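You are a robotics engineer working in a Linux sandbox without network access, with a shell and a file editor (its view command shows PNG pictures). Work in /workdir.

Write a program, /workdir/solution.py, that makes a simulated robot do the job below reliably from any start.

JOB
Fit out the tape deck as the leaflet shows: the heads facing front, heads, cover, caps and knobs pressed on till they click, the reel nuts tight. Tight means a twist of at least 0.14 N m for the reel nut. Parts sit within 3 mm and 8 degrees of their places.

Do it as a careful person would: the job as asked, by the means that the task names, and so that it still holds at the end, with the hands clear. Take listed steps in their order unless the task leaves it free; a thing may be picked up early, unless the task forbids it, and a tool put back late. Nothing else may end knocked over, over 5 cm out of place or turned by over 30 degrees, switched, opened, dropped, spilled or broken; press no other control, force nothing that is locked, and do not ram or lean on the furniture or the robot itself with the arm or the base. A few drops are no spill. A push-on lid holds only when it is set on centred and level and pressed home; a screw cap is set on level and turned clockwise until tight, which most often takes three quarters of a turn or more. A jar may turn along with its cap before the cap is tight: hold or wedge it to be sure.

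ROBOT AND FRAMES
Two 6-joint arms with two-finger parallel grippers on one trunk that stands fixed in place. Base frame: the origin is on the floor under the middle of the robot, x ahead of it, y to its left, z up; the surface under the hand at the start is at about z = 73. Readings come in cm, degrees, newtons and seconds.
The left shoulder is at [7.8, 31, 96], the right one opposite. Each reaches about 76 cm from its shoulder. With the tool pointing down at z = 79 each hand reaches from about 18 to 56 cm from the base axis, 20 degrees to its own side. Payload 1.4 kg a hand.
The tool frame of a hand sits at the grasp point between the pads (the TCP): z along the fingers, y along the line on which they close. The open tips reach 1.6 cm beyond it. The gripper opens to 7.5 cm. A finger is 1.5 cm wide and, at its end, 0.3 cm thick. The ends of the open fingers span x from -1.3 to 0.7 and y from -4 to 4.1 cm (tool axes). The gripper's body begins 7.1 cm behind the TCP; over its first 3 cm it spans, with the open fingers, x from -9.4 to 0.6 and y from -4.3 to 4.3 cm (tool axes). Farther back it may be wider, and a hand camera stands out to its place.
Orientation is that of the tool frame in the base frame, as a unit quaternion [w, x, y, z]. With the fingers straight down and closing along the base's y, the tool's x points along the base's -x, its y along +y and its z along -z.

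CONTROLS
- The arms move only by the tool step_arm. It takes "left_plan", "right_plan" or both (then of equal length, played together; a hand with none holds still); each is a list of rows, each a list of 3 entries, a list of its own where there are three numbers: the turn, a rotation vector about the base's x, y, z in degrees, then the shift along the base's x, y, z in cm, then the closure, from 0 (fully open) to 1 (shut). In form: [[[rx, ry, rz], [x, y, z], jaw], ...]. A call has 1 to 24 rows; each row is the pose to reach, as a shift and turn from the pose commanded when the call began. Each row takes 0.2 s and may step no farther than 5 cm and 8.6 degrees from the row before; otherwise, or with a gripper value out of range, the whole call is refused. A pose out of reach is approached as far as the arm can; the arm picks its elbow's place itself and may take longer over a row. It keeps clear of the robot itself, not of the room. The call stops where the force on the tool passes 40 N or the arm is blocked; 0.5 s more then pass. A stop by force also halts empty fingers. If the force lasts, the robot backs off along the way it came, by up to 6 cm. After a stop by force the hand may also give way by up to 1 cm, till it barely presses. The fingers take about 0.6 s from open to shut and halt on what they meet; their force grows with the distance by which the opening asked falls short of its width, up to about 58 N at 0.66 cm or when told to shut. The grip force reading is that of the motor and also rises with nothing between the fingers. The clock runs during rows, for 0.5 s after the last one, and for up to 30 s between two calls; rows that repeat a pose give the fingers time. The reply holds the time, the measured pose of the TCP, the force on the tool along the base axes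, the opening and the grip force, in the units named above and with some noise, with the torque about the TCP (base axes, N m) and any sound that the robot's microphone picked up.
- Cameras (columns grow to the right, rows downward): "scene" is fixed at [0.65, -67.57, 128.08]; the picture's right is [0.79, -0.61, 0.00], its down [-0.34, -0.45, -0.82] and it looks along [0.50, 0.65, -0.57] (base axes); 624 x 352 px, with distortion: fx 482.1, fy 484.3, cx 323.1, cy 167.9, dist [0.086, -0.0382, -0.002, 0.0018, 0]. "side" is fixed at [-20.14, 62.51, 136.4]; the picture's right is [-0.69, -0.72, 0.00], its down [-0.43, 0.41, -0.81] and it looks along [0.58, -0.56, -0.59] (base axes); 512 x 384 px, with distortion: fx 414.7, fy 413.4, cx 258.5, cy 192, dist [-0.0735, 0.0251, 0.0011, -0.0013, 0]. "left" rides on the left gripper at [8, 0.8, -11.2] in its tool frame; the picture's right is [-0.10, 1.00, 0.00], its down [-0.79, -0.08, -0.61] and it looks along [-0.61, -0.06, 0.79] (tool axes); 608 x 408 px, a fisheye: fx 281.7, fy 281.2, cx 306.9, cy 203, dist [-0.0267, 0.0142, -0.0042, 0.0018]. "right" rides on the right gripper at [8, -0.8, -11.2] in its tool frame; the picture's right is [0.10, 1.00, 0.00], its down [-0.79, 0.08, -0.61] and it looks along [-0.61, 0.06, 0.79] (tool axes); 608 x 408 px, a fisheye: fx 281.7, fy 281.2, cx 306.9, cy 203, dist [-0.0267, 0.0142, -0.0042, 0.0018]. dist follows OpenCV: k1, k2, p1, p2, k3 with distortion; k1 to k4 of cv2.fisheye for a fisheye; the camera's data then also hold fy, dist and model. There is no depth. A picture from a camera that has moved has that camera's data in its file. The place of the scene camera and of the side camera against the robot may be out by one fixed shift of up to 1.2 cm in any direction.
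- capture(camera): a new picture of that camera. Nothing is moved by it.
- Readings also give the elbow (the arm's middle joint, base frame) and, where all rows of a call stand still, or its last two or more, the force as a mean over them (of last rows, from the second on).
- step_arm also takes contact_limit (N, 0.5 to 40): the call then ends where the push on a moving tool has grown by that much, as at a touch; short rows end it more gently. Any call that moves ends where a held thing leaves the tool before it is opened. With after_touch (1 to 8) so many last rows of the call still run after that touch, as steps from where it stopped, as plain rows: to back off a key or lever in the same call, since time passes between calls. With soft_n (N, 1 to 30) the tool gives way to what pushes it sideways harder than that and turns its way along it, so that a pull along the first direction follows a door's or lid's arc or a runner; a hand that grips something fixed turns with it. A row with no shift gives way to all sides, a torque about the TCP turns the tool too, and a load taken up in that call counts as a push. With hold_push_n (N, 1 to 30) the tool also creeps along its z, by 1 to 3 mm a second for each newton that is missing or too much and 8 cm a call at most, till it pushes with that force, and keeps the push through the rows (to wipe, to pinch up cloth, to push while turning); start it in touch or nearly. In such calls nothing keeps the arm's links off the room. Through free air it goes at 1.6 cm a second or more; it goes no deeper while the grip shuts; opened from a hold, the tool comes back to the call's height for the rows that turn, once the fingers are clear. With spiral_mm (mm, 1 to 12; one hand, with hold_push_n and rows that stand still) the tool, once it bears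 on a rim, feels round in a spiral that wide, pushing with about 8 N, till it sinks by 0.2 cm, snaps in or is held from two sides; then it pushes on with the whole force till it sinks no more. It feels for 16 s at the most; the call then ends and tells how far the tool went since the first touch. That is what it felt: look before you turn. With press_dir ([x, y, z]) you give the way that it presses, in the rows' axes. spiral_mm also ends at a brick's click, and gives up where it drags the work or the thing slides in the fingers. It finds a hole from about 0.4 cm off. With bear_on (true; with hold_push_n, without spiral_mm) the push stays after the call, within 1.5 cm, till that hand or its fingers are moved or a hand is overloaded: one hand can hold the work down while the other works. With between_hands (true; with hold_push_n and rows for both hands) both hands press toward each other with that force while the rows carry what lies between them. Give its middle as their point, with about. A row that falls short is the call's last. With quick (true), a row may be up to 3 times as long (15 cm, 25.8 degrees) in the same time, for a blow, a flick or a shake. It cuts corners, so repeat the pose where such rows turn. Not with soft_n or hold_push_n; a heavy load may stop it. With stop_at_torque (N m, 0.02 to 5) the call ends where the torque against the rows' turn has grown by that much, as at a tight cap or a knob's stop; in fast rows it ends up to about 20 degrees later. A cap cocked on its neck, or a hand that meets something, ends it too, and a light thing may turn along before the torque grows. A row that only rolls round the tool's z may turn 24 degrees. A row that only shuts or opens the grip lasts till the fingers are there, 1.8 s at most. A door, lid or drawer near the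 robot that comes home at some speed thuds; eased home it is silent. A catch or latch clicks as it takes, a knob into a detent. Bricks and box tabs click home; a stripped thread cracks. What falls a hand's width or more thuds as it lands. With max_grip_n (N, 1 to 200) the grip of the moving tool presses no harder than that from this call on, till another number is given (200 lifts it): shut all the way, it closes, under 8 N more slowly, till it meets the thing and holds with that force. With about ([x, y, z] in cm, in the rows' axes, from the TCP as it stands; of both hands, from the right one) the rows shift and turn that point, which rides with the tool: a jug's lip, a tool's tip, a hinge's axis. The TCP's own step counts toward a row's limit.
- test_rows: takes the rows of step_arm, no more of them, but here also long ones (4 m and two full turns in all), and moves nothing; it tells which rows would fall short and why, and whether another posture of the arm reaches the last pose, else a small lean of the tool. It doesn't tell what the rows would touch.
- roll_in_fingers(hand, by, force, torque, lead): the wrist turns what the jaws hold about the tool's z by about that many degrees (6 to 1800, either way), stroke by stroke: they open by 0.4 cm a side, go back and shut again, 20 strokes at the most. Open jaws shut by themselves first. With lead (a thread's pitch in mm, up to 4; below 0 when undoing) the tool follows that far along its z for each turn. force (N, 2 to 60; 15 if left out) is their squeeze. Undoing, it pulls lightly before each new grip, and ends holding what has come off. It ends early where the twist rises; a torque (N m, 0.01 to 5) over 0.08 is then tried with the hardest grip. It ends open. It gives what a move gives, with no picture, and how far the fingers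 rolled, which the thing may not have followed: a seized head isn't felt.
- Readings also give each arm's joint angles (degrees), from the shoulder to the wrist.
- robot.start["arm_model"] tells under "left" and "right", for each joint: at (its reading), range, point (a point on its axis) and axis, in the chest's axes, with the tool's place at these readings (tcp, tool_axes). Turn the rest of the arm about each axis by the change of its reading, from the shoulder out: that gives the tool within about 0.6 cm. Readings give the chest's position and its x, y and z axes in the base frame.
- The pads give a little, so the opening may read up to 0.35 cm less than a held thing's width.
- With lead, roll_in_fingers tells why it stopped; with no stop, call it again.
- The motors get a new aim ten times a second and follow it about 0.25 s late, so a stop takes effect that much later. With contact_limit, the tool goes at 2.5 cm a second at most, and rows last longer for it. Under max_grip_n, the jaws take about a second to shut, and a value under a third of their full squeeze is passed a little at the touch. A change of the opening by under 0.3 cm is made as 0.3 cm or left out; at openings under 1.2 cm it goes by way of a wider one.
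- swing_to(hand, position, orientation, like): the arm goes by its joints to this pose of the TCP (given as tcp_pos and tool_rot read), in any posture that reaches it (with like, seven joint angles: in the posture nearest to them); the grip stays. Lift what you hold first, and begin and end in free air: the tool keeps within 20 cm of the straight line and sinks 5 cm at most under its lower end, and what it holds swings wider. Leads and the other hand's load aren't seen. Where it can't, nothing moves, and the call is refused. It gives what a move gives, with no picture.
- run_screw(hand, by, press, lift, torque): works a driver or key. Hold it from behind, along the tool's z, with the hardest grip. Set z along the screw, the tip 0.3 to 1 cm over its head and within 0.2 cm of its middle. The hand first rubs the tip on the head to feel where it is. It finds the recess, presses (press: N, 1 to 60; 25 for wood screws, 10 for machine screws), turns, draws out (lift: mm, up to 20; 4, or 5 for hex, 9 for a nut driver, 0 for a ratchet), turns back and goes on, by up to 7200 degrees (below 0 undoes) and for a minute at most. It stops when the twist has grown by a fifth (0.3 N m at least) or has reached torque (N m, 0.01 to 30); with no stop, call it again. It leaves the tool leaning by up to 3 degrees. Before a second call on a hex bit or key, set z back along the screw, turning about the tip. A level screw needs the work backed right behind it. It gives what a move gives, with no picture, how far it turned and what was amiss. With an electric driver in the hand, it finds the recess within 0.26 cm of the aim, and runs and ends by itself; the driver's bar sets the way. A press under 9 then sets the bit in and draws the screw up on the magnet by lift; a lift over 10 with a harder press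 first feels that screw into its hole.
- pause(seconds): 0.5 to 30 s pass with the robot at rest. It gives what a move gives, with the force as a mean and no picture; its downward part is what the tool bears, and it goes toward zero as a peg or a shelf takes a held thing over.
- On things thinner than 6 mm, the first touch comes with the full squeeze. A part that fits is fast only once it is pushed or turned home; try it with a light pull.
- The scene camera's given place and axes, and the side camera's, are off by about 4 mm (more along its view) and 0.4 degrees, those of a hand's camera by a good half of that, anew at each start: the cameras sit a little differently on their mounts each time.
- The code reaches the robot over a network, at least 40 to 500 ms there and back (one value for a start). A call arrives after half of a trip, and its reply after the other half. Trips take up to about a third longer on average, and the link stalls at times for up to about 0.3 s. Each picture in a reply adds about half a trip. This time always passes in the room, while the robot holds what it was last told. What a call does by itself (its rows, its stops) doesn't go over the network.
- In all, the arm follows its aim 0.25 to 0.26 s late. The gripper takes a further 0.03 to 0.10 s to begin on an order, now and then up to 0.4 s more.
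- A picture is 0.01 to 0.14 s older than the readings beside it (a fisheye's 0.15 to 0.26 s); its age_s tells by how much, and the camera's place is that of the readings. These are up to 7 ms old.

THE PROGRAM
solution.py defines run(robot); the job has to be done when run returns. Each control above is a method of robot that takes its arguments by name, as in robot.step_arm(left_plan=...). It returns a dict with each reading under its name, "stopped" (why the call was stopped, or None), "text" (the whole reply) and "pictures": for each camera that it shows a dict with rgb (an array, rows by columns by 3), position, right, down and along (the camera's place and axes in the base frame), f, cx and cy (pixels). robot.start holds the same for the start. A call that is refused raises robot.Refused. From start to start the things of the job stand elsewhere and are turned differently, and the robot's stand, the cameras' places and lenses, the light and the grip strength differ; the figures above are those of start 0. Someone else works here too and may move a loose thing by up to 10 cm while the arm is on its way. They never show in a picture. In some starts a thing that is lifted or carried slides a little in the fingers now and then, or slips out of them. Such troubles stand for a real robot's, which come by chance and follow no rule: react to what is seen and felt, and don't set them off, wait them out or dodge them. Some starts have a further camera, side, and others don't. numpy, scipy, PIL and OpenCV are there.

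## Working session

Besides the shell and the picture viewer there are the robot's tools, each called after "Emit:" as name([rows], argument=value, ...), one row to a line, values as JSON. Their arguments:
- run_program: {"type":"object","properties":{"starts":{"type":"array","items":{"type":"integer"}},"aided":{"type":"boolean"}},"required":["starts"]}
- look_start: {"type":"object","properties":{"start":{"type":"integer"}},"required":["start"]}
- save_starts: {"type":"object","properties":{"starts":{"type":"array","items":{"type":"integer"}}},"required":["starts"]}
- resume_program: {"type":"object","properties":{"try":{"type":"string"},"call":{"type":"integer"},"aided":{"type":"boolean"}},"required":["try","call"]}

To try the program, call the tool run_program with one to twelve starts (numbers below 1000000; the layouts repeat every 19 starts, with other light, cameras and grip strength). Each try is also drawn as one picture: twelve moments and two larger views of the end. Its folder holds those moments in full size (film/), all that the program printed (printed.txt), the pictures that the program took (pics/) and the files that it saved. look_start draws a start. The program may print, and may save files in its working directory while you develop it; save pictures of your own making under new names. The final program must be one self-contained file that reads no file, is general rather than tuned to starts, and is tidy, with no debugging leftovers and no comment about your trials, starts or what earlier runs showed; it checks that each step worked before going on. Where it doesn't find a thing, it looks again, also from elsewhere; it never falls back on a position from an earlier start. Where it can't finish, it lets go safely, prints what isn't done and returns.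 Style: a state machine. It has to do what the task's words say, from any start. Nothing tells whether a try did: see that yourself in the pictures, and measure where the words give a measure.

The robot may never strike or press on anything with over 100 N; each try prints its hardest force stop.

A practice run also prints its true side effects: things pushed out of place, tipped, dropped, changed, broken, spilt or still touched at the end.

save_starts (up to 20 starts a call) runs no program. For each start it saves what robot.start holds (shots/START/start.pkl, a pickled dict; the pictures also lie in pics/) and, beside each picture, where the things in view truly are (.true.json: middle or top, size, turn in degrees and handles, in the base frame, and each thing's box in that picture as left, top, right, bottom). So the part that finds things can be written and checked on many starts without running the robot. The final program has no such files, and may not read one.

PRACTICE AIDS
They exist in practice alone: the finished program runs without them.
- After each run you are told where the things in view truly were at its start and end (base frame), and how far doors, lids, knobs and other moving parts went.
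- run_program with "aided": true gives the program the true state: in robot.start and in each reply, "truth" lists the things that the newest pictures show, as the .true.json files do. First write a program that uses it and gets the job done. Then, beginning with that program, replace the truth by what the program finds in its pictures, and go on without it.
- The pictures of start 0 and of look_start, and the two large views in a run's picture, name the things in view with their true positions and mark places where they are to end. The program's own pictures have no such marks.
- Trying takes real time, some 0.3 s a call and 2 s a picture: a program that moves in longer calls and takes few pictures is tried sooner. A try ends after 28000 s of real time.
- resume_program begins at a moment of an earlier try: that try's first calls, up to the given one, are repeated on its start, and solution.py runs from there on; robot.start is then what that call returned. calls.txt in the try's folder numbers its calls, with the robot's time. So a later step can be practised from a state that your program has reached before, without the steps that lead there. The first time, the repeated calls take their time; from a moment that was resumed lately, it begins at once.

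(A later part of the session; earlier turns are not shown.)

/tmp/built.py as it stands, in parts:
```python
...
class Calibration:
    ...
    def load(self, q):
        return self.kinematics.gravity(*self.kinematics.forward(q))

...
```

```bash
cd /workdir; ls runs/024_start2074/pics | wc -l; ls runs/024_start2074/pics | tail -12; grep -n "" runs/024_start2074/calls.txt | sed -n 150,290p | awk '{printf "%s %s %s | ", $1,$2,$4} END{print ""}'; sed -n 420,776p src/j_job.py
```

```text
824
985_right.json
985_right.png
987_right.json
987_right.png
989_right.json
989_right.png
992_right.json
992_right.png
994_right.json
994_right.png
996_right.json
996_right.png
150:150 315.9 step_arm | 151:151 316.5 capture | 152:152 318.1 step_arm | 153:153 319.2 step_arm | 154:154 320.5 step_arm | 155:155 321.7 step_arm | 156:156 323.0 step_arm | 157:157 324.3 step_arm | 158:158 325.0 capture | 159:159 328.4 step_arm | 160:160 329.0 capture | 161:161 330.7 step_arm | 162:162 332.1 step_arm | 163:163 333.8 step_arm | 164:164 334.4 capture | 165:165 336.1 step_arm | 166:166 339.3 step_arm | 167:167 340.7 step_arm | 168:168 341.8 step_arm | 169:169 343.2 step_arm | 170:170 343.8 capture | 171:171 347.7 step_arm | 172:172 348.3 capture | 173:173 352.3 step_arm | 174:174 358.5 step_arm | 175:175 360.0 step_arm | 176:176 360.6 capture | 177:177 366.8 step_arm | 178:178 367.5 capture | 179:179 372.3 step_arm | 180:180 373.0 capture | 181:181 376.5 step_arm | 182:182 379.1 step_arm | 183:183 379.8 capture | 184:184 386.1 step_arm | 185:185 386.8 capture | 186:186 391.7 step_arm | 187:187 392.3 capture | 188:188 396.0 step_arm | 189:189 398.6 step_arm | 190:190 399.3 capture | 191:191 405.6 step_arm | 192:192 406.3 capture | 193:193 411.2 step_arm | 194:194 411.9 capture | 195:195 415.4 step_arm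 | 196:196 418.2 step_arm | 197:197 418.8 capture | 198:198 425.2 step_arm | 199:199 425.9 capture | 200:200 430.8 step_arm | 201:201 431.5 capture | 202:202 435.0 step_arm | 203:203 437.6 step_arm | 204:204 438.2 capture | 205:205 444.5 step_arm | 206:206 445.1 capture | 207:207 449.9 step_arm | 208:208 450.7 capture | 209:209 454.2 step_arm | 210:210 456.9 step_arm | 211:211 457.6 capture | 212:212 463.9 step_arm | 213:213 464.5 capture | 214:214 469.5 step_arm | 215:215 470.1 capture | 216:216 473.5 step_arm | 217:217 476.2 step_arm | 218:218 476.9 capture | 219:219 483.4 step_arm | 220:220 484.1 capture | 221:221 489.1 step_arm | 222:222 489.7 capture | 223:223 493.9 step_arm | 224:224 496.6 step_arm | 225:225 497.3 capture | 226:226 503.6 step_arm | 227:227 504.2 capture | 228:228 509.2 step_arm | 229:229 509.8 capture | 230:230 513.3 step_arm | 231:231 516.0 step_arm | 232:232 516.6 capture | 233:233 522.9 step_arm | 234:234 523.5 capture | 235:235 528.5 step_arm | 236:236 529.1 capture | 237:237 532.7 step_arm | 238:238 535.3 step_arm | 239:239 535.9 capture | 240:240 542.2 step_arm | 241:241 542.9 capture | 242:242 547.8 step_arm | 243:243 548.4 capture | 244:244 551.9 step_arm | 245:245 554.5 step_arm | 246:246 555.1 capture | 247:247 561.6 step_arm | 248:248 562.2 capture | 249:249 567.1 step_arm | 250:250 567.9 capture | 251:251 571.4 step_arm | 252:252 574.1 step_arm | 253:253 574.7 capture | 254:254 580.9 step_arm | 255:255 581.5 capture | 256:256 586.5 step_arm | 257:257 587.1 capture | 258:258 590.7 step_arm | 259:259 593.3 step_arm | 260:260 594.0 capture | 261:261 600.3 step_arm | 262:262 600.9 capture | 263:263 605.8 step_arm | 264:264 606.5 capture | 265:265 609.9 step_arm | 266:266 612.5 step_arm | 267:267 613.2 capture | 268:268 619.5 step_arm | 269:269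 620.3 capture | 270:270 625.1 step_arm | 271:271 625.8 capture | 272:272 629.3 step_arm | 273:273 632.0 step_arm | 274:274 632.7 capture | 275:275 638.9 step_arm | 276:276 639.6 capture | 277:277 644.5 step_arm | 278:278 645.1 capture | 279:279 648.8 step_arm | 280:280 651.5 step_arm | 281:281 652.2 capture | 282:282 658.5 step_arm | 283:283 659.2 capture | 284:284 664.2 step_arm | 285:285 664.8 capture | 286:286 668.4 step_arm | 287:287 671.1 step_arm | 288:288 671.7 capture | 289:289 678.1 step_arm | 290:290 678.8 capture | 
        return 1.8 if self.part.shape is COVER else 1.1

    def askew(self):
        """Whether the part has turned too far in the fingers."""
        return angle_between(self.grip[:3, 2], self.leg.grasp.tool[2, :3]) > MOST_ASKEW

    def ill_held(self):
        """Whether the part has turned or slid so far in the fingers, or shows so unlike before, that it has to be taken anew."""
        centre = self.part.shape.centre
        slid = length(apply(self.grip, centre) - apply(inverse(self.leg.grasp.tool), centre))
        changed = max(self.grip_fits) > 0.35 and self.grip_fits[-1] < 0.15
        return self.part.kind is not REELS and (self.askew() or slid > MOST_SLID or changed)

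    def holding_at(self, at):
        """The tool's pose that has the held part at a pose or, where the hand has to keep the planned axes, at least its nose."""
        tool = at @ inverse(self.grip)
        if self.part.kind is REELS or self.askew() or not np.isfinite(strain(self.arm, tool)[0]):
            axes = (at @ self.leg.grasp.tool)[:3, :3]
            return pose(apply(at, self.nose) - axes @ apply(self.grip, self.nose), axes)
        return tool

    def let_go(self, stop):
        arm = self.arm
        self.part.pose, self.grip = arm.tool @ self.grip, None
        self.bench.parts.append(self.part)
        arm.open_to(stop.opening)
        self.shift(arm, stop.empty_way, pace=0.4)
        if self.watcher:
            self.park(self.watcher)

    def put_down(self, stop=None):
        """Sets the part down to take it anew."""
        arm, stop = self.arm, stop or self.leg.end
        self.travel(arm, self.holding_at(pose(stop.loaded_way[-1]) @ stop.pose))
        self.fit_grip(arm.look(self.held()), 0.04, 0.08, self.most_slide())
        arm.move(self.holding_at(pose(0.3 * stop.loaded_way[0]) @ stop.pose), pace=0.5)
        arm.move(self.holding_at(pose(-0.12 * EZ) @ stop.pose), pace=0.2)
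        self.feel_grip()
        self.let_go(stop)
        self.part.pose = stop.pose
        return State.PLAN if self.still_there(arm) else State.FIND

    # ------------------------------------------------------------------------------------------ fitting

    @property
    def nose(self):
        """The point of the part that goes first onto its post or into its slot."""
        return self.part.shape.low[2] * EZ

    def goal(self, height, offset=(0, 0, 0), lean=(0, 0, 0)):
        """The tool's pose with the part's nose so high over its seat, shifted and leaning (degrees) in the deck's axes."""
        seat, planned = self.seat.pose(self.bench), self.leg.end.pose[:3, :3]
        at = pose(apply(seat, self.nose) - planned @ self.nose, planned if self.part.kind.round else seat[:3, :3])
        return self.holding_at(moved(at, seat[:3, :3] @ offset + height * EZ, seat[:3, :3] @ np.radians(lean), apply(seat, self.nose)))

    def over_seat(self):
        """Where the held part's nose is from its seated place, in the deck's axes."""
        return apply(inverse(self.seat.pose(self.bench)) @ self.arm.tool @ self.grip, self.nose) - self.nose

    def post_watcher(self):
        """Brings the other hand's camera to where it sees the held part from above."""
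        other = self.other_than(self.arm)
        place = apply(self.arm.tool @ self.grip, self.part.shape.high[2] * EZ) + 0.1 * EZ
        hand = Thing('hand', hand_at(self.arm.opening, True), self.arm.tool)
        tool = viewpoint(other, place, 19 + 0.5 * self.part.shape.radius, screens=[hand])
        if tool is not None:
            other.set_opening(FULL_OPENING)
            self.travel(other, tool)
            self.watcher = other
        note('   watcher', tool is not None)  # dev

    def sight_held(self, resting=False):
        """Learns from a picture where the held part is over the deck. If it rests on top of its post or slot, its height is known."""
        arm, shape = self.arm, self.part.shape
        hand = [Thing('hand', hand_at(arm.opening, True), arm.tool)] * bool(self.watcher)
        view = (self.watcher or arm).look(self.held() + hand, loaded=resting and not self.watcher)
        if view.placed:
            tool, things = arm.tool if self.watcher else view.tool, self.others() + hand
            at = believed = tool @ self.grip
            if resting:
                at = pose(EZ * (apply(self.seat.pose(self.bench), self.nose)[2] + self.seat.entry - apply(at, self.nose)[2])) @ at
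            shifts = grid(*[spread(-0.6, 0.6, 0.06)] * 2, (0,)).reshape(-1, 3)
            best = shifts[np.argmax(support(shape, at, [view], things, shifts, 1.0) - 0.1 * length(shifts))]
            freedom = freedom_of(np.diag([0.2, 0.2, 0.02 if resting else 0.15]), np.diag([1.5, 1.5, 0.0 if self.part.kind.round else 0.5]))
            at = refine(shape, pose(best) @ at, [view], freedom, things, expected=at)
            note('   held', resting, apply(at, self.nose) - apply(believed, self.nose), np.degrees(difference(at, believed)[3:]), support(shape, at, [view], things))  # dev
            if support(shape, at, [view], things)[0] > 0.15:
                self.grip = inverse(tool) @ (pose(EZ * (believed[2, 3] - at[2, 3])) @ at if self.watcher else at)

    def enter(self):
        """Looks at the part over its place and makes an attempt to get it onto its post or into its slot."""
        arm, seat = self.arm, self.seat
        slant = slant_of(arm, self.goal(seat.entry), seat.pose(self.bench)[:3, 3])
        aloof = slant > FLAT + 8 or self.part.kind is COVERS
        hover = self.goal(seat.entry + (3.0 if aloof else 1.1))
        if self.attempts:
            arm.move(self.goal(seat.entry + 1.0), hover, pace=0.5, steady=True)
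        else:
            self.travel(arm, hover)
        self.attempts, arm.sounds = self.attempts + 1, ''
        if self.attempts > MOST_ATTEMPTS:
            self.shunned.append(self.leg.end.tool)
            raise Trouble(f'the {self.part.name} would not go into its place')
        self.fit_grip(arm.look(self.held()), 0.04, 0.08, self.most_slide())
        if self.ill_held():
            raise Trouble(f'the {self.part.name} has moved in the fingers')
        if self.attempts == (1 if slant > FLAT else 4):
            self.post_watcher()
        if aloof:
            arm.move(self.goal(seat.entry + 1.1))
        if self.watcher:
            self.sight_held()
        around = 0.11 * (self.attempts > 4) * turn(EZ, 140 * self.attempts) @ EX
        entered = self.sweep(around) if self.part.shape is HEAD else self.peck(around)
        self.feel_grip()
        if not entered and self.part.shape is not HEAD:
            self.sight_held(resting=True)
        return State.PRESS if entered else State.ENTER

    def peck(self, offset):
        """Lowers the part onto its post, rubbing it round a little if it stays on top, and tells whether it went on."""
        arm, entry = self.arm, self.seat.entry
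        holes = apply(self.grip, [self.nose + x * EX for x in ((-6, 6) if self.part.kind is COVERS else (0,))])
        arm.move(self.goal(entry + 0.7, offset), pace=0.4)
        for count, height in enumerate((0.4, 0.3, 0.25, 0.25)):
            if not arm.move(self.goal(entry + height, offset)) or count and self.over_seat()[2] > entry + height + 0.4:
                return False
            note('   hover', self.over_seat(), np.degrees(difference(arm.tool, self.goal(0))[3:]))  # dev
            if length((apply(arm.tool, holes) - apply(self.goal(0, offset), holes))[:, :2]).max() < 0.07:
                break
        arm.move(self.goal(entry - 0.8, offset), pace=0.15)
        note('   peck', self.over_seat(), entry, arm.felt('ft_force'), arm.sounds)  # dev
        if self.over_seat()[2] > entry - 0.4:
            rub = [self.goal(entry - 0.5, offset + (0.18 + 0.012 * k) * turn(EZ, 45 * k) @ EX) for k in range(20)]
            arm.move(*rub, self.goal(entry - 0.8, offset), self.goal(entry - 0.8, offset), steady=True)
            note('   rubbed', self.over_seat(), entry, arm.felt('ft_force'), arm.sounds)  # dev
        return self.over_seat()[2] < entry - 0.4 and length(self.over_seat()[:2]) < 0.5

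    def dip(self):
        """The corner of a head's blade that the hand can best hold lowest, as a way in the deck's axes, and the lean for that."""
        arm, things, rated = self.arm, obstacles(self.arm), []
        for x, y, share in itertools.product((-1, 1), (-1, 1), (1.0, 0.75, 0.5)):
            lean = share * np.array([-y, x, 0]) * LEAN
            tools = np.array([self.goal(self.seat.entry, (x * far, y * far, 0), lean) for far in (-0.35, 0.35)])
            gap = min(clearance(arm_balls(arm, q, arm.opening), things) for q in arm.calibration.joints(tools)[0])
            cost = min(strain(arm, tools).max(), 9) + min(tightness(gap), 9 - 9 * gap) + 4 * (1 - share) + self.dipped.count((x, y))
            rated.append((cost, (x, y), lean))
        note('   dip', *min(rated, key=first))  # dev
        _, way, lean = min(rated, key=first)
        self.dipped.append(way)
        return np.array([*way, 0]), lean

    def sweep(self, offset):
        """Draws a corner of a head's blade across its slot and along it, rights the head, and tells whether the slot has caught it."""
        arm, entry = self.arm, self.seat.entry
        (way, lean), place = self.dip(), np.array([-0.45, -0.35, 0])
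        start = self.goal(entry + 0.4, offset + way * place, lean)
        arm.move(start, pace=0.5)
        arm.settle(start, 0.12, 2, apply(self.grip, self.nose))
        note('   start', self.over_seat())  # dev
        landing = [self.pressing(self.goal(entry, offset + way * place, lean), SWEEP_FORCE)]
        for axis in (1, 0):
            for beyond in (0.8, 1.15, 1.5):  # friction holds the hand back by an unknown way
                place[axis] = beyond
                aim = self.pressing(self.goal(entry, offset + way * place, lean), SWEEP_FORCE)
                free, landing = arm.move(*landing, aim, pace=0.07, steady=not landing), []
                note('   swept', axis, beyond, way * (self.over_seat() - offset), self.over_seat()[2], arm.felt('ft_force'), arm.reply['stopped'])  # dev
                come = (way * (self.over_seat() - offset))[axis]
                if not free or come > 0.6:
                    return False
                if come > -0.13:
                    break
            place[axis] -= 0.1
        righted = self.pressing(self.goal(entry, offset + 0.4 * way), SWEEP_FORCE)
        arm.move(righted, self.pressing(self.goal(entry - 0.3, offset), 9), pace=0.2, steady=True)
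        note('   righted', self.over_seat(), np.degrees(difference(arm.tool, self.goal(0))[3:]), arm.felt('ft_force'), arm.sounds)  # dev
        return 'snap' in arm.sounds or length((self.over_seat() - offset)[:2]) < 0.35 and self.over_seat()[2] < entry - 0.18

    def pressing(self, tool, force):
        return self.arm.pressing(tool, apply(tool @ self.grip, self.nose), -force * EZ)

    def press(self):
        """Lowers the part to its seat and, if it is one that clicks, presses till it does."""
        arm, seat = self.arm, self.seat
        lowest = {NUTS: THREAD_START - 0.25, REELS: self.leg.end.pose[2, 3] - seat.pose(self.bench)[2, 3]}.get(seat.kind, -0.05)
        if 'snap' not in arm.sounds and self.part.shape is not HEAD:
            arm.move(self.goal(lowest), pace=0.25, steady=True)
            note('   lowered', self.over_seat(), arm.felt('ft_force'), arm.sounds)  # dev
        for force in (14, 22, 30) if seat.clicks else ():
            if 'snap' not in arm.sounds:
                if length(self.over_seat()[:2]) > 0.7:
                    return State.ENTER
                arm.move(self.pressing(self.goal(0), force), pace=0.15, steady=True)
                note('   press', force, self.over_seat(), np.degrees(difference(arm.tool, self.goal(0))[3:]), arm.felt('ft_force'), arm.sounds, arm.reply['stopped'])  # dev
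        if self.part.shape is HEAD and 'snap' not in arm.sounds:
            return State.ENTER
        if seat.clicks and not arm.reply['stopped']:
            arm.move(self.goal(0), pace=0.4, steady=True)
        return State.RELEASE

    def release(self):
        self.let_go(self.leg.end)
        return State.CHECK

    def count_try(self, most, complaint):
        self.tries += 1
        if self.tries > most:
            raise Hopeless(f'the {self.seat.name} {complaint}')

    def height_over_seat(self, most):
        """How high above its seat the part is, or None if it isn't there. If not there or higher than a most, it is looked at twice."""
        part, place, things, views = self.part, self.seat.pose(self.bench)[:3, 3], self.others(), []
        for again in (False, True):
            from_here = not again and STEEP < slant_of(self.arm, self.arm.tool, place + part.shape.high[2] * EZ) < FLAT
            views += [self.arm.look()] if from_here else self.view_of(place, 18 + part.shape.radius, views, 40)
            seat, shifts = self.seat.pose(self.bench), np.outer(spread(-0.1, self.seat.entry + 0.2, 0.05), EZ)
            at = pose(shifts[np.argmax(support(part.shape, seat, views, things, shifts, 0.7))]) @ seat
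            part.pose = refine(part.shape, at, views, freedom_of(np.diag([0.02, 0.02, 0.3]), np.diag([1.5, 1.5, 0.0])), things)
            height, seen = part.pose[2, 3] - seat[2, 3], sight(part.kind, part.pose, views, things) > 0.45 * part.kind.plain
            note('   height', part.pose[:3, 3] - seat[:3, 3], np.degrees(difference(part.pose, seat)[3:]), sight(part.kind, part.pose, views, things))  # dev
            if seen and height < most:
                break
        return height if seen else None

    def check(self):
        """Sees whether the part has stayed in its place and is all the way down."""
        seat = self.seat
        running = seat.kind is NUTS and not self.tight
        height = self.height_over_seat(THREAD_START + 0.2 if running else 0.19)
        if height is None or height > seat.entry - 0.15:
            self.lose(self.part, seat.pose(self.bench)[:3, 3])
            raise Trouble(f'the {self.part.name} has not stayed in its place')
        if running or height > 0.19 or seat.clicks and 'snap' not in self.arm.sounds:
            return State.TIGHTEN if seat.kind is NUTS else State.PUSH_HOME
        return self.accept()

    def accept(self):
        self.part.pose, self.seat.done = self.seat.pose(self.bench), True
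        self.seated.append(self.part)
        return State.CHOOSE

    def hover_over(self, arm, point, pull=0 * EX):
        """Brings the shut fingers over a point of the part's top, and returns the tool's pose that touches it."""
        tool = touch_pose(arm, self.part, point, pull)
        if tool is None:
            raise Trouble(f'the top of the {self.part.name} is out of reach')
        arm.open_to(0, max_grip_n=10)
        self.travel(arm, pose(RISE * EZ) @ tool)
        return tool

    def push_home(self):
        """Pushes with the shut fingers on a part that is in its place but not all the way down."""
        arm, part = self.arm, self.part
        self.count_try(4, 'would not go all the way down')
        beside_post = 0 if self.seat.clicks else min(0.75 * part.shape.high[0], 1.2)
        point = part.pose[:3, 3] + part.shape.high[2] * EZ + beside_post * unit((arm.foot - part.centre) * (1, 1, 0))
        tool, travel = self.hover_over(arm, point), part.pose[2, 3] - self.seat.pose(self.bench)[2, 3]
        arm.look()
        arm.move(pose(0.4 * EZ) @ tool, pace=0.4)
        home, force = pose(-travel * EZ) @ tool, 18 + 3 * self.tries if self.seat.clicks else 6
        arm.move(home, arm.pressing(home, point, -force * EZ), pace=0.15)
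        note('   pushed', apply(arm.tool, LOWEST_CORNERS[0]) - point, arm.felt('ft_force'), arm.sounds)  # dev
        arm.move(pose(RISE * EZ) @ tool, pace=0.4, steady=True)
        arm.open_to(FULL_OPENING)
        return State.CHECK

    # ------------------------------------------------------------------------------------------ the nuts

    def strokes(self, arm):
        """Arcs of tool poses along which an arm can turn the nut clockwise, each with its merit: long, and with the elbow well bent."""
        axis, things = self.seat.pose(self.bench)[:3, 3], obstacles(arm, self.part)
        directions = heading(axis - arm.foot) - STROKE_STEP * np.arange(-20, 21)
        for tilt in range(0, 61, 10):
            tools = np.array([pose(axis + 1.1 * EZ, hand_axes(d, tilt)) @ pose(-np.array(BITES[tilt > 20][0])) for d in directions])
            costs, angles = np.maximum(strain(arm, tools), strain(arm, pose(2.5 * EZ) @ tools)), arm.calibration.joints(tools)[0]
            free = np.array([cost < 2.0 and clearance(arm_balls(arm, q, NUT_OPENING), things) > 0.2 for cost, q in zip(costs, angles)])
            for least_bend, worth in ((60, 1.0), (50, 0.6), (0, 0.3)):
                fine = free & (angles[:, 2] > least_bend * DEGREE)
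                for run in [list(run) for ok, run in itertools.groupby(range(len(tools)), fine.__getitem__) if ok]:
                    run = run[max(0, (len(run) - MOST_ROWS) // 2):][:MOST_ROWS]
                    yield worth * (len(run) - 3) * (1 - tilt / 150) * (1 if arm is self.arm else 0.7), arm, tools[run]

    def tighten(self):
        """Turns the nut with the fingers, stroke by stroke, for some turns or till it has twice stopped the hand."""
        self.count_try(9, 'would not get tight')
        merit, arm, arc = max((stroke for arm in self.bench.arms for stroke in self.strokes(arm)), key=first, default=(0, None, None))
        if merit <= 0:
            raise Hopeless(f'the {self.seat.name} cannot be turned')
        note('   arc', arm.side, merit, len(arc), angle_between(arc[0, :3, 2], -EZ), np.degrees(arm.calibration.joints(arc)[0][:, 2].min()))  # dev
        height, begin, stops, turned = self.part.pose[2, 3] - self.seat.pose(self.bench)[2, 3], 0, 0, 0.0

        def at(step):
            return pose(max(0.0, height - PITCH * turned / 360) * EZ) @ arc[step]

        arm.set_opening(NUT_OPENING)
        self.travel(arm, pose(2.5 * EZ) @ at(0))
        arm.look()
        arm.move(at(0), pace=0.3)
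        arm.settle(at(0), 0.15, 2)
        while True:
            steps = range(begin + 1, min(len(arc), begin + 9) if stops else len(arc))
            grip, torque = TIGHTENING[stops]
            pace = 0.55 if stops or height - PITCH * turned / 360 > THREAD_START - 0.12 else 1.06
            arm.set_opening(0)
            arm.move(*map(at, steps), pace=pace, steady=True, wait=True, max_grip_n=grip, stop_at_torque=torque)
            reached = int(np.argmax(arc[:, :3, 1] @ arm.tool[:3, 1]))
            note('   turned', (reached - begin) * STROKE_STEP, len(steps) * STROKE_STEP, arm.opening, arm.felt('wrist_torque'), arm.felt('ft_force'), apply(arm.tool, TIP) - apply(at(reached), TIP), arm.reply['stopped'], arm.sounds)  # dev
            gripped = 2.4 < arm.opening < 3.2
            stops = stops + 1 if gripped and 'torque' in (arm.reply['stopped'] or '') else 0
            turned += STROKE_STEP * max(reached - begin, 3)
            if stops == 2 or turned > 3.3 * 360 or not gripped:
                break
            begin = max(0, reached - 6) if stops else 0
            arm.set_opening(NUT_OPENING)
            arm.move(*map(at, range(reached, begin - 1, -1)[reached > 0:]), pace=pace, steady=not arm.reply['stopped'], wait=True)
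        self.tight = stops == 2
        arm.open_to(NUT_OPENING)
        self.shift(arm, [RISE * EZ], pace=0.5)
        return State.CHECK

    # ------------------------------------------------------------------------------------------ setbacks and the end

    def recover(self):
        """Gets the hand clear, puts back what it holds, and starts the seat over."""
        if self.grip is not None:
            self.shift(self.arm, [2 * EZ], pace=0.4)
            if isinstance(self.trouble, Slipped):
                self.lose(self.part, (self.arm.tool @ self.grip)[:3, 3])
                self.grip = None
            else:
                self.attempts = 0
                return State.ENTER if self.part.kind is REELS else self.put_down(self.leg.start)
        for arm in self.bench.arms:
            if arm.closure == 1 and arm.opening > 1:
                arm.open_to(arm.opening + 1.5)
            if not arm.parked:
                self.shift(arm, [2 * EZ], pace=0.5)
        placed = self.part in self.bench.parts and length((self.part.pose - self.seat.pose(self.bench))[:2, 3]) < 0.6
        return State.CHECK if placed and not self.seat.done else State.FIND

    def finish(self):
        """Lets go, takes the hands clear and tells what isn't done."""
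        with contextlib.suppress(Trouble, self.robot.Refused):
            if self.grip is not None:
                self.put_down(self.leg.start)
        with contextlib.suppress(Trouble, self.robot.Refused):
            if self.bench.deck:
                self.park_both()
        undone = [seat.name for step in self.steps for seat in step if not seat.done]
        if undone:
            print(f'Not done: {", ".join(undone)}.', f'The last trouble: {self.trouble}.' if self.trouble else '')
        else:
            print('The tape deck is fitted out.')


def run(robot):
    Job(robot).run()
```

```bash
cd /workdir; ls runs/024_start2074/pics | grep png | sort -n | sed -n 40,75p | tr '\n' ' '; python - <<'E'
from PIL import Image
import glob,os
d='runs/024_start2074/pics/'
fs=sorted(glob.glob(d+'*.png'),key=lambda f:int(os.path.basename(f).split('_')[0]))
sel=[f for f in fs if 164<=int(os.path.basename(f).split('_')[0])<=184]
print(sel)
W=Image.new('RGB',(608*3,408*3))
for i,f in enumerate(sel[:9]):
    W.paste(Image.open(f).convert('RGB'),(608*(i%3),408*(i//3)))
W.save('v/a.png')
E
```

```text
155_left.png 168_left.png 173_right.png 177_right.png 180_right.png 188_right.png 190_right.png 194_right.png 201_right.png 203_right.png 208_right.png 210_right.png 212_right.png 216_right.png 218_right.png 220_right.png 223_right.png 226_right.png 228_right.png 231_right.png 234_right.png 236_right.png 239_right.png 241_right.png 244_right.png 247_right.png 249_right.png 251_right.png 255_right.png 257_right.png 259_right.png 262_right.png 265_right.png 267_right.png 270_right.png 272_right.png ['runs/024_start2074/pics/168_left.png', 'runs/024_start2074/pics/173_right.png', 'runs/024_start2074/pics/177_right.png', 'runs/024_start2074/pics/180_right.png']
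```

View /workdir/v/a.png

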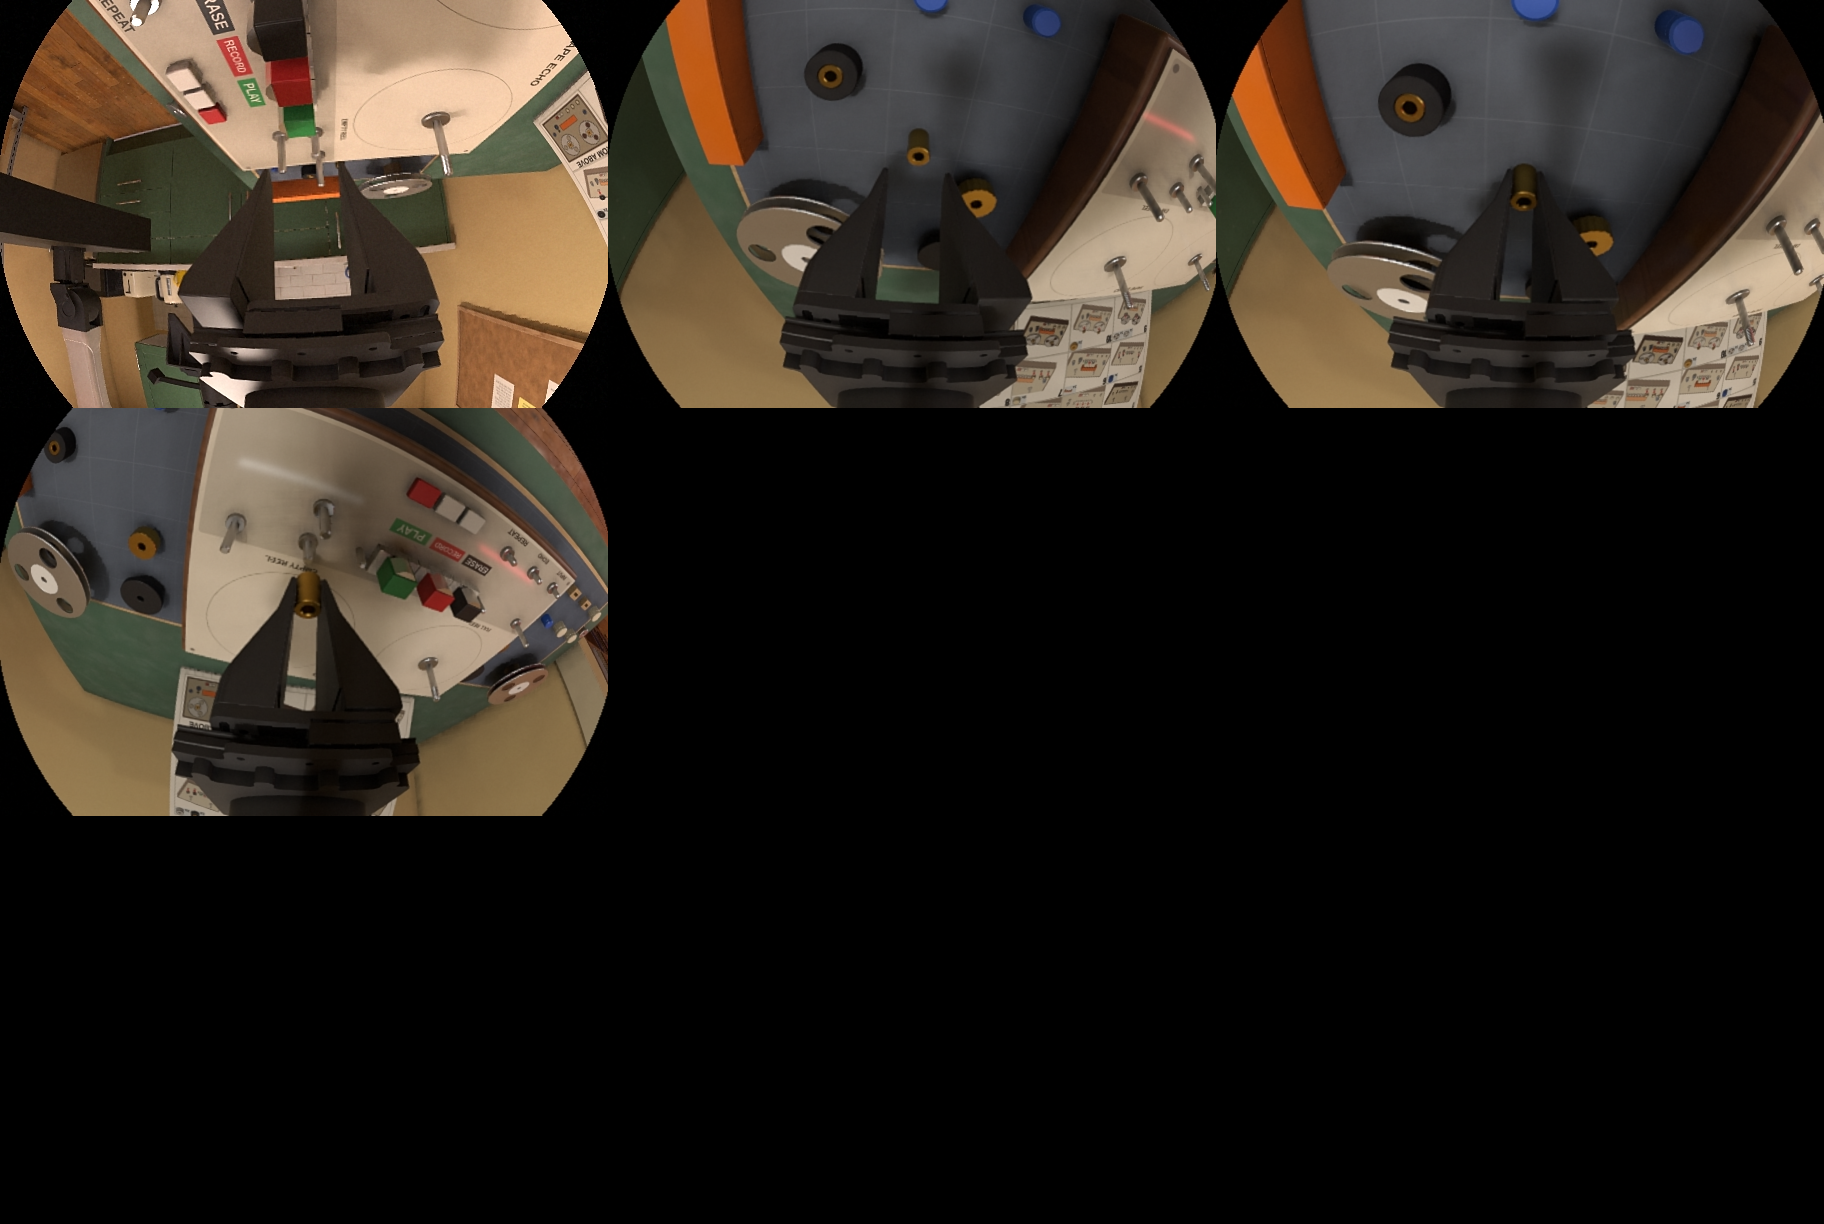

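```bash
cd /workdir; python - <<'E'
from PIL import Image, ImageDraw
import glob,os
d='runs/024_start2074/pics/'
fs=sorted(glob.glob(d+'*.png'),key=lambda f:int(os.path.basename(f).split('_')[0]))
sel=[f for f in fs if 194<=int(os.path.basename(f).split('_')[0])<=224]
print(sel)
W=Image.new('RGB',(608*3,408*3))
for i,f in enumerate(sel[:9]):
    im=Image.open(f).convert('RGB'); ImageDraw.Draw(im).text((5,5),os.path.basename(f),fill=(255,255,0))
    W.paste(im,(608*(i%3),408*(i//3)))
W.save('v/a.png')
E
```

```text
['runs/024_start2074/pics/194_right.png', 'runs/024_start2074/pics/201_right.png', 'runs/024_start2074/pics/203_right.png', 'runs/024_start2074/pics/208_right.png', 'runs/024_start2074/pics/210_right.png', 'runs/024_start2074/pics/212_right.png', 'runs/024_start2074/pics/216_right.png', 'runs/024_start2074/pics/218_right.png', 'runs/024_start2074/pics/220_right.png', 'runs/024_start2074/pics/223_right.png']
```

View /workdir/v/a.png

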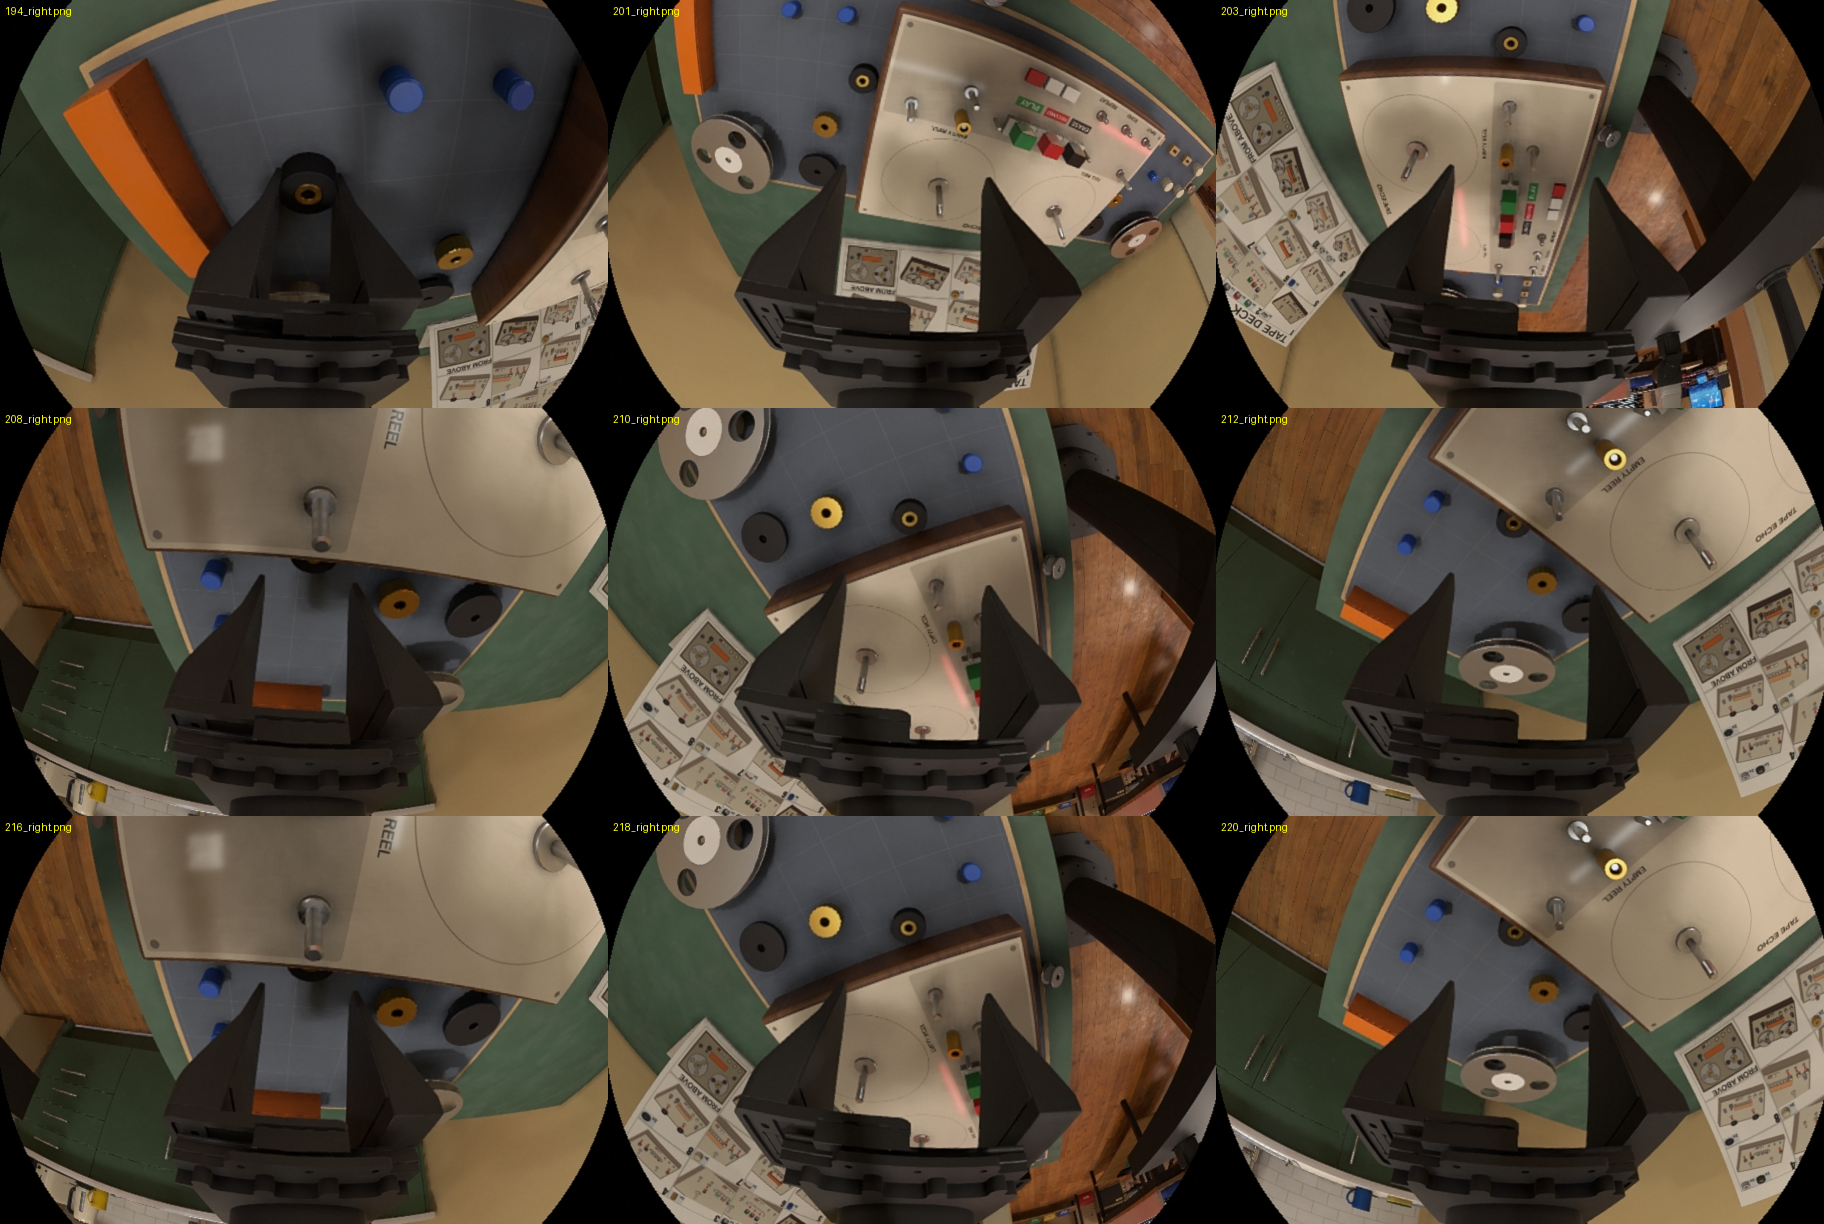

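```bash
cd /workdir; cat runs/024_start2102/printed.txt | cut -c1-200; awk '$2>690 && $2<800 {printf "%s %s %s | ", $1,$2,$4} END{print ""}' runs/024_start2102/calls.txt; python - <<'E'
import glob,os,json
d='runs/024_start2102/pics/'
fs=sorted(glob.glob(d+'*.json'),key=lambda f:int(os.path.basename(f).split('_')[0]))
print(json.load(open(fs[100])))
print(len(fs), [os.path.basename(f)[:-5] for f in fs[95:]])
E
```

```text
Setback: the fingers did not get hold of the reel.
Setback: the fingers did not get hold of the reel.
Setback: the fingers did not get hold of the reel.
Setback: no way was found to take the reel.
Setback: the fingers did not get hold of the reel.
Setback: the fingers did not get hold of the reel.
Setback: no way was found to take the reel.
Setback: the fingers did not get hold of the reel.
Setback: the fingers did not get hold of the reel.
Setback: no way was found to take the reel.
Not done: full reel, empty reel, left reel nut, right reel nut. The last trouble: no way was found to take the reel.
431 692.3 step_arm | 432 699.1 step_arm | 433 703.0 step_arm | 434 703.4 capture | 435 704.5 step_arm | 436 705.4 step_arm | 437 706.5 step_arm | 438 707.4 step_arm | 439 710.5 step_arm | 440 711.6 step_arm | 441 712.7 step_arm | 442 713.6 step_arm | 443 718.4 step_arm | 444 718.8 capture | 445 722.7 step_arm | 446 723.1 capture | 447 727.9 step_arm | 448 728.3 capture | 449 733.9 step_arm | 450 734.3 capture | 451 738.5 step_arm | 452 741.3 step_arm | 453 741.7 capture | 454 744.1 step_arm | 455 744.5 capture | 456 746.7 step_arm | 457 747.1 capture | 458 749.3 step_arm | 459 749.7 capture | 460 752.5 step_arm | 461 752.9 capture | 462 755.4 step_arm | 463 755.8 capture | 464 761.6 step_arm | 465 764.0 step_arm | 466 764.5 capture | 467 768.6 step_arm | 468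 769.0 capture | 469 774.0 step_arm | 470 774.4 capture | 471 776.6 step_arm | 472 777.0 capture | 473 779.7 step_arm | 474 780.1 capture | 475 782.7 step_arm | 476 783.1 capture | 477 786.5 step_arm | 478 786.9 capture | 479 789.2 step_arm | 480 789.6 capture | 481 797.3 step_arm | 482 797.7 capture | 
{'position': [29.57, 26.64, 82.59], 'right': [0.18, 0.0917, 0.9794], 'down': [0.3004, -0.9533, 0.034], 'along': [0.9367, 0.2881, -0.1992], 'f': 281.7, 'cx': 306.9, 'cy': 203.0, 'fy': 281.2, 'dist': [-0.0267, 0.0142, -0.0042, 0.0018], 'model': 'fisheye', 'age_s': 0.189}
189 ['460_left', '465_left', '468_left', '473_left', '475_left', '480_left', '490_left', '492_left', '494_left', '496_left', '500_right', '502_right', '504_right', '506_right', '508_right', '510_right', '513_left', '515_left', '517_left', '519_left', '521_left', '524_left', '526_left', '528_left', '530_left', '532_left', '534_left', '536_left', '539_right', '541_right', '543_right', '546_right', '548_right', '550_right', '553_left', '555_left', '557_left', '559_left', '561_left', '563_left', '565_left', '569_left', '571_left', '573_left', '576_right', '578_right', '580_right', '582_right', '584_right', '586_right', '589_left', '592_left', '594_left', '596_left', '598_left', '600_left', '602_left', '604_left', '606_left', '608_left', '610_left', '614_left', '622_left', '624_left', '626_left', '628_left', '630_left', '633_left', '642_left', '644_left', '646_left', '648_left', '650_left', '652_left', '655_left', '657_left', '659_left', '663_left', '671_left', '673_left', '675_left', '678_left', '686_left', '688_left', '692_left', '694_left', '696_left', '699_left', '707_left', '709_left', '711_left', '715_left', '723_left', '725_left']
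```

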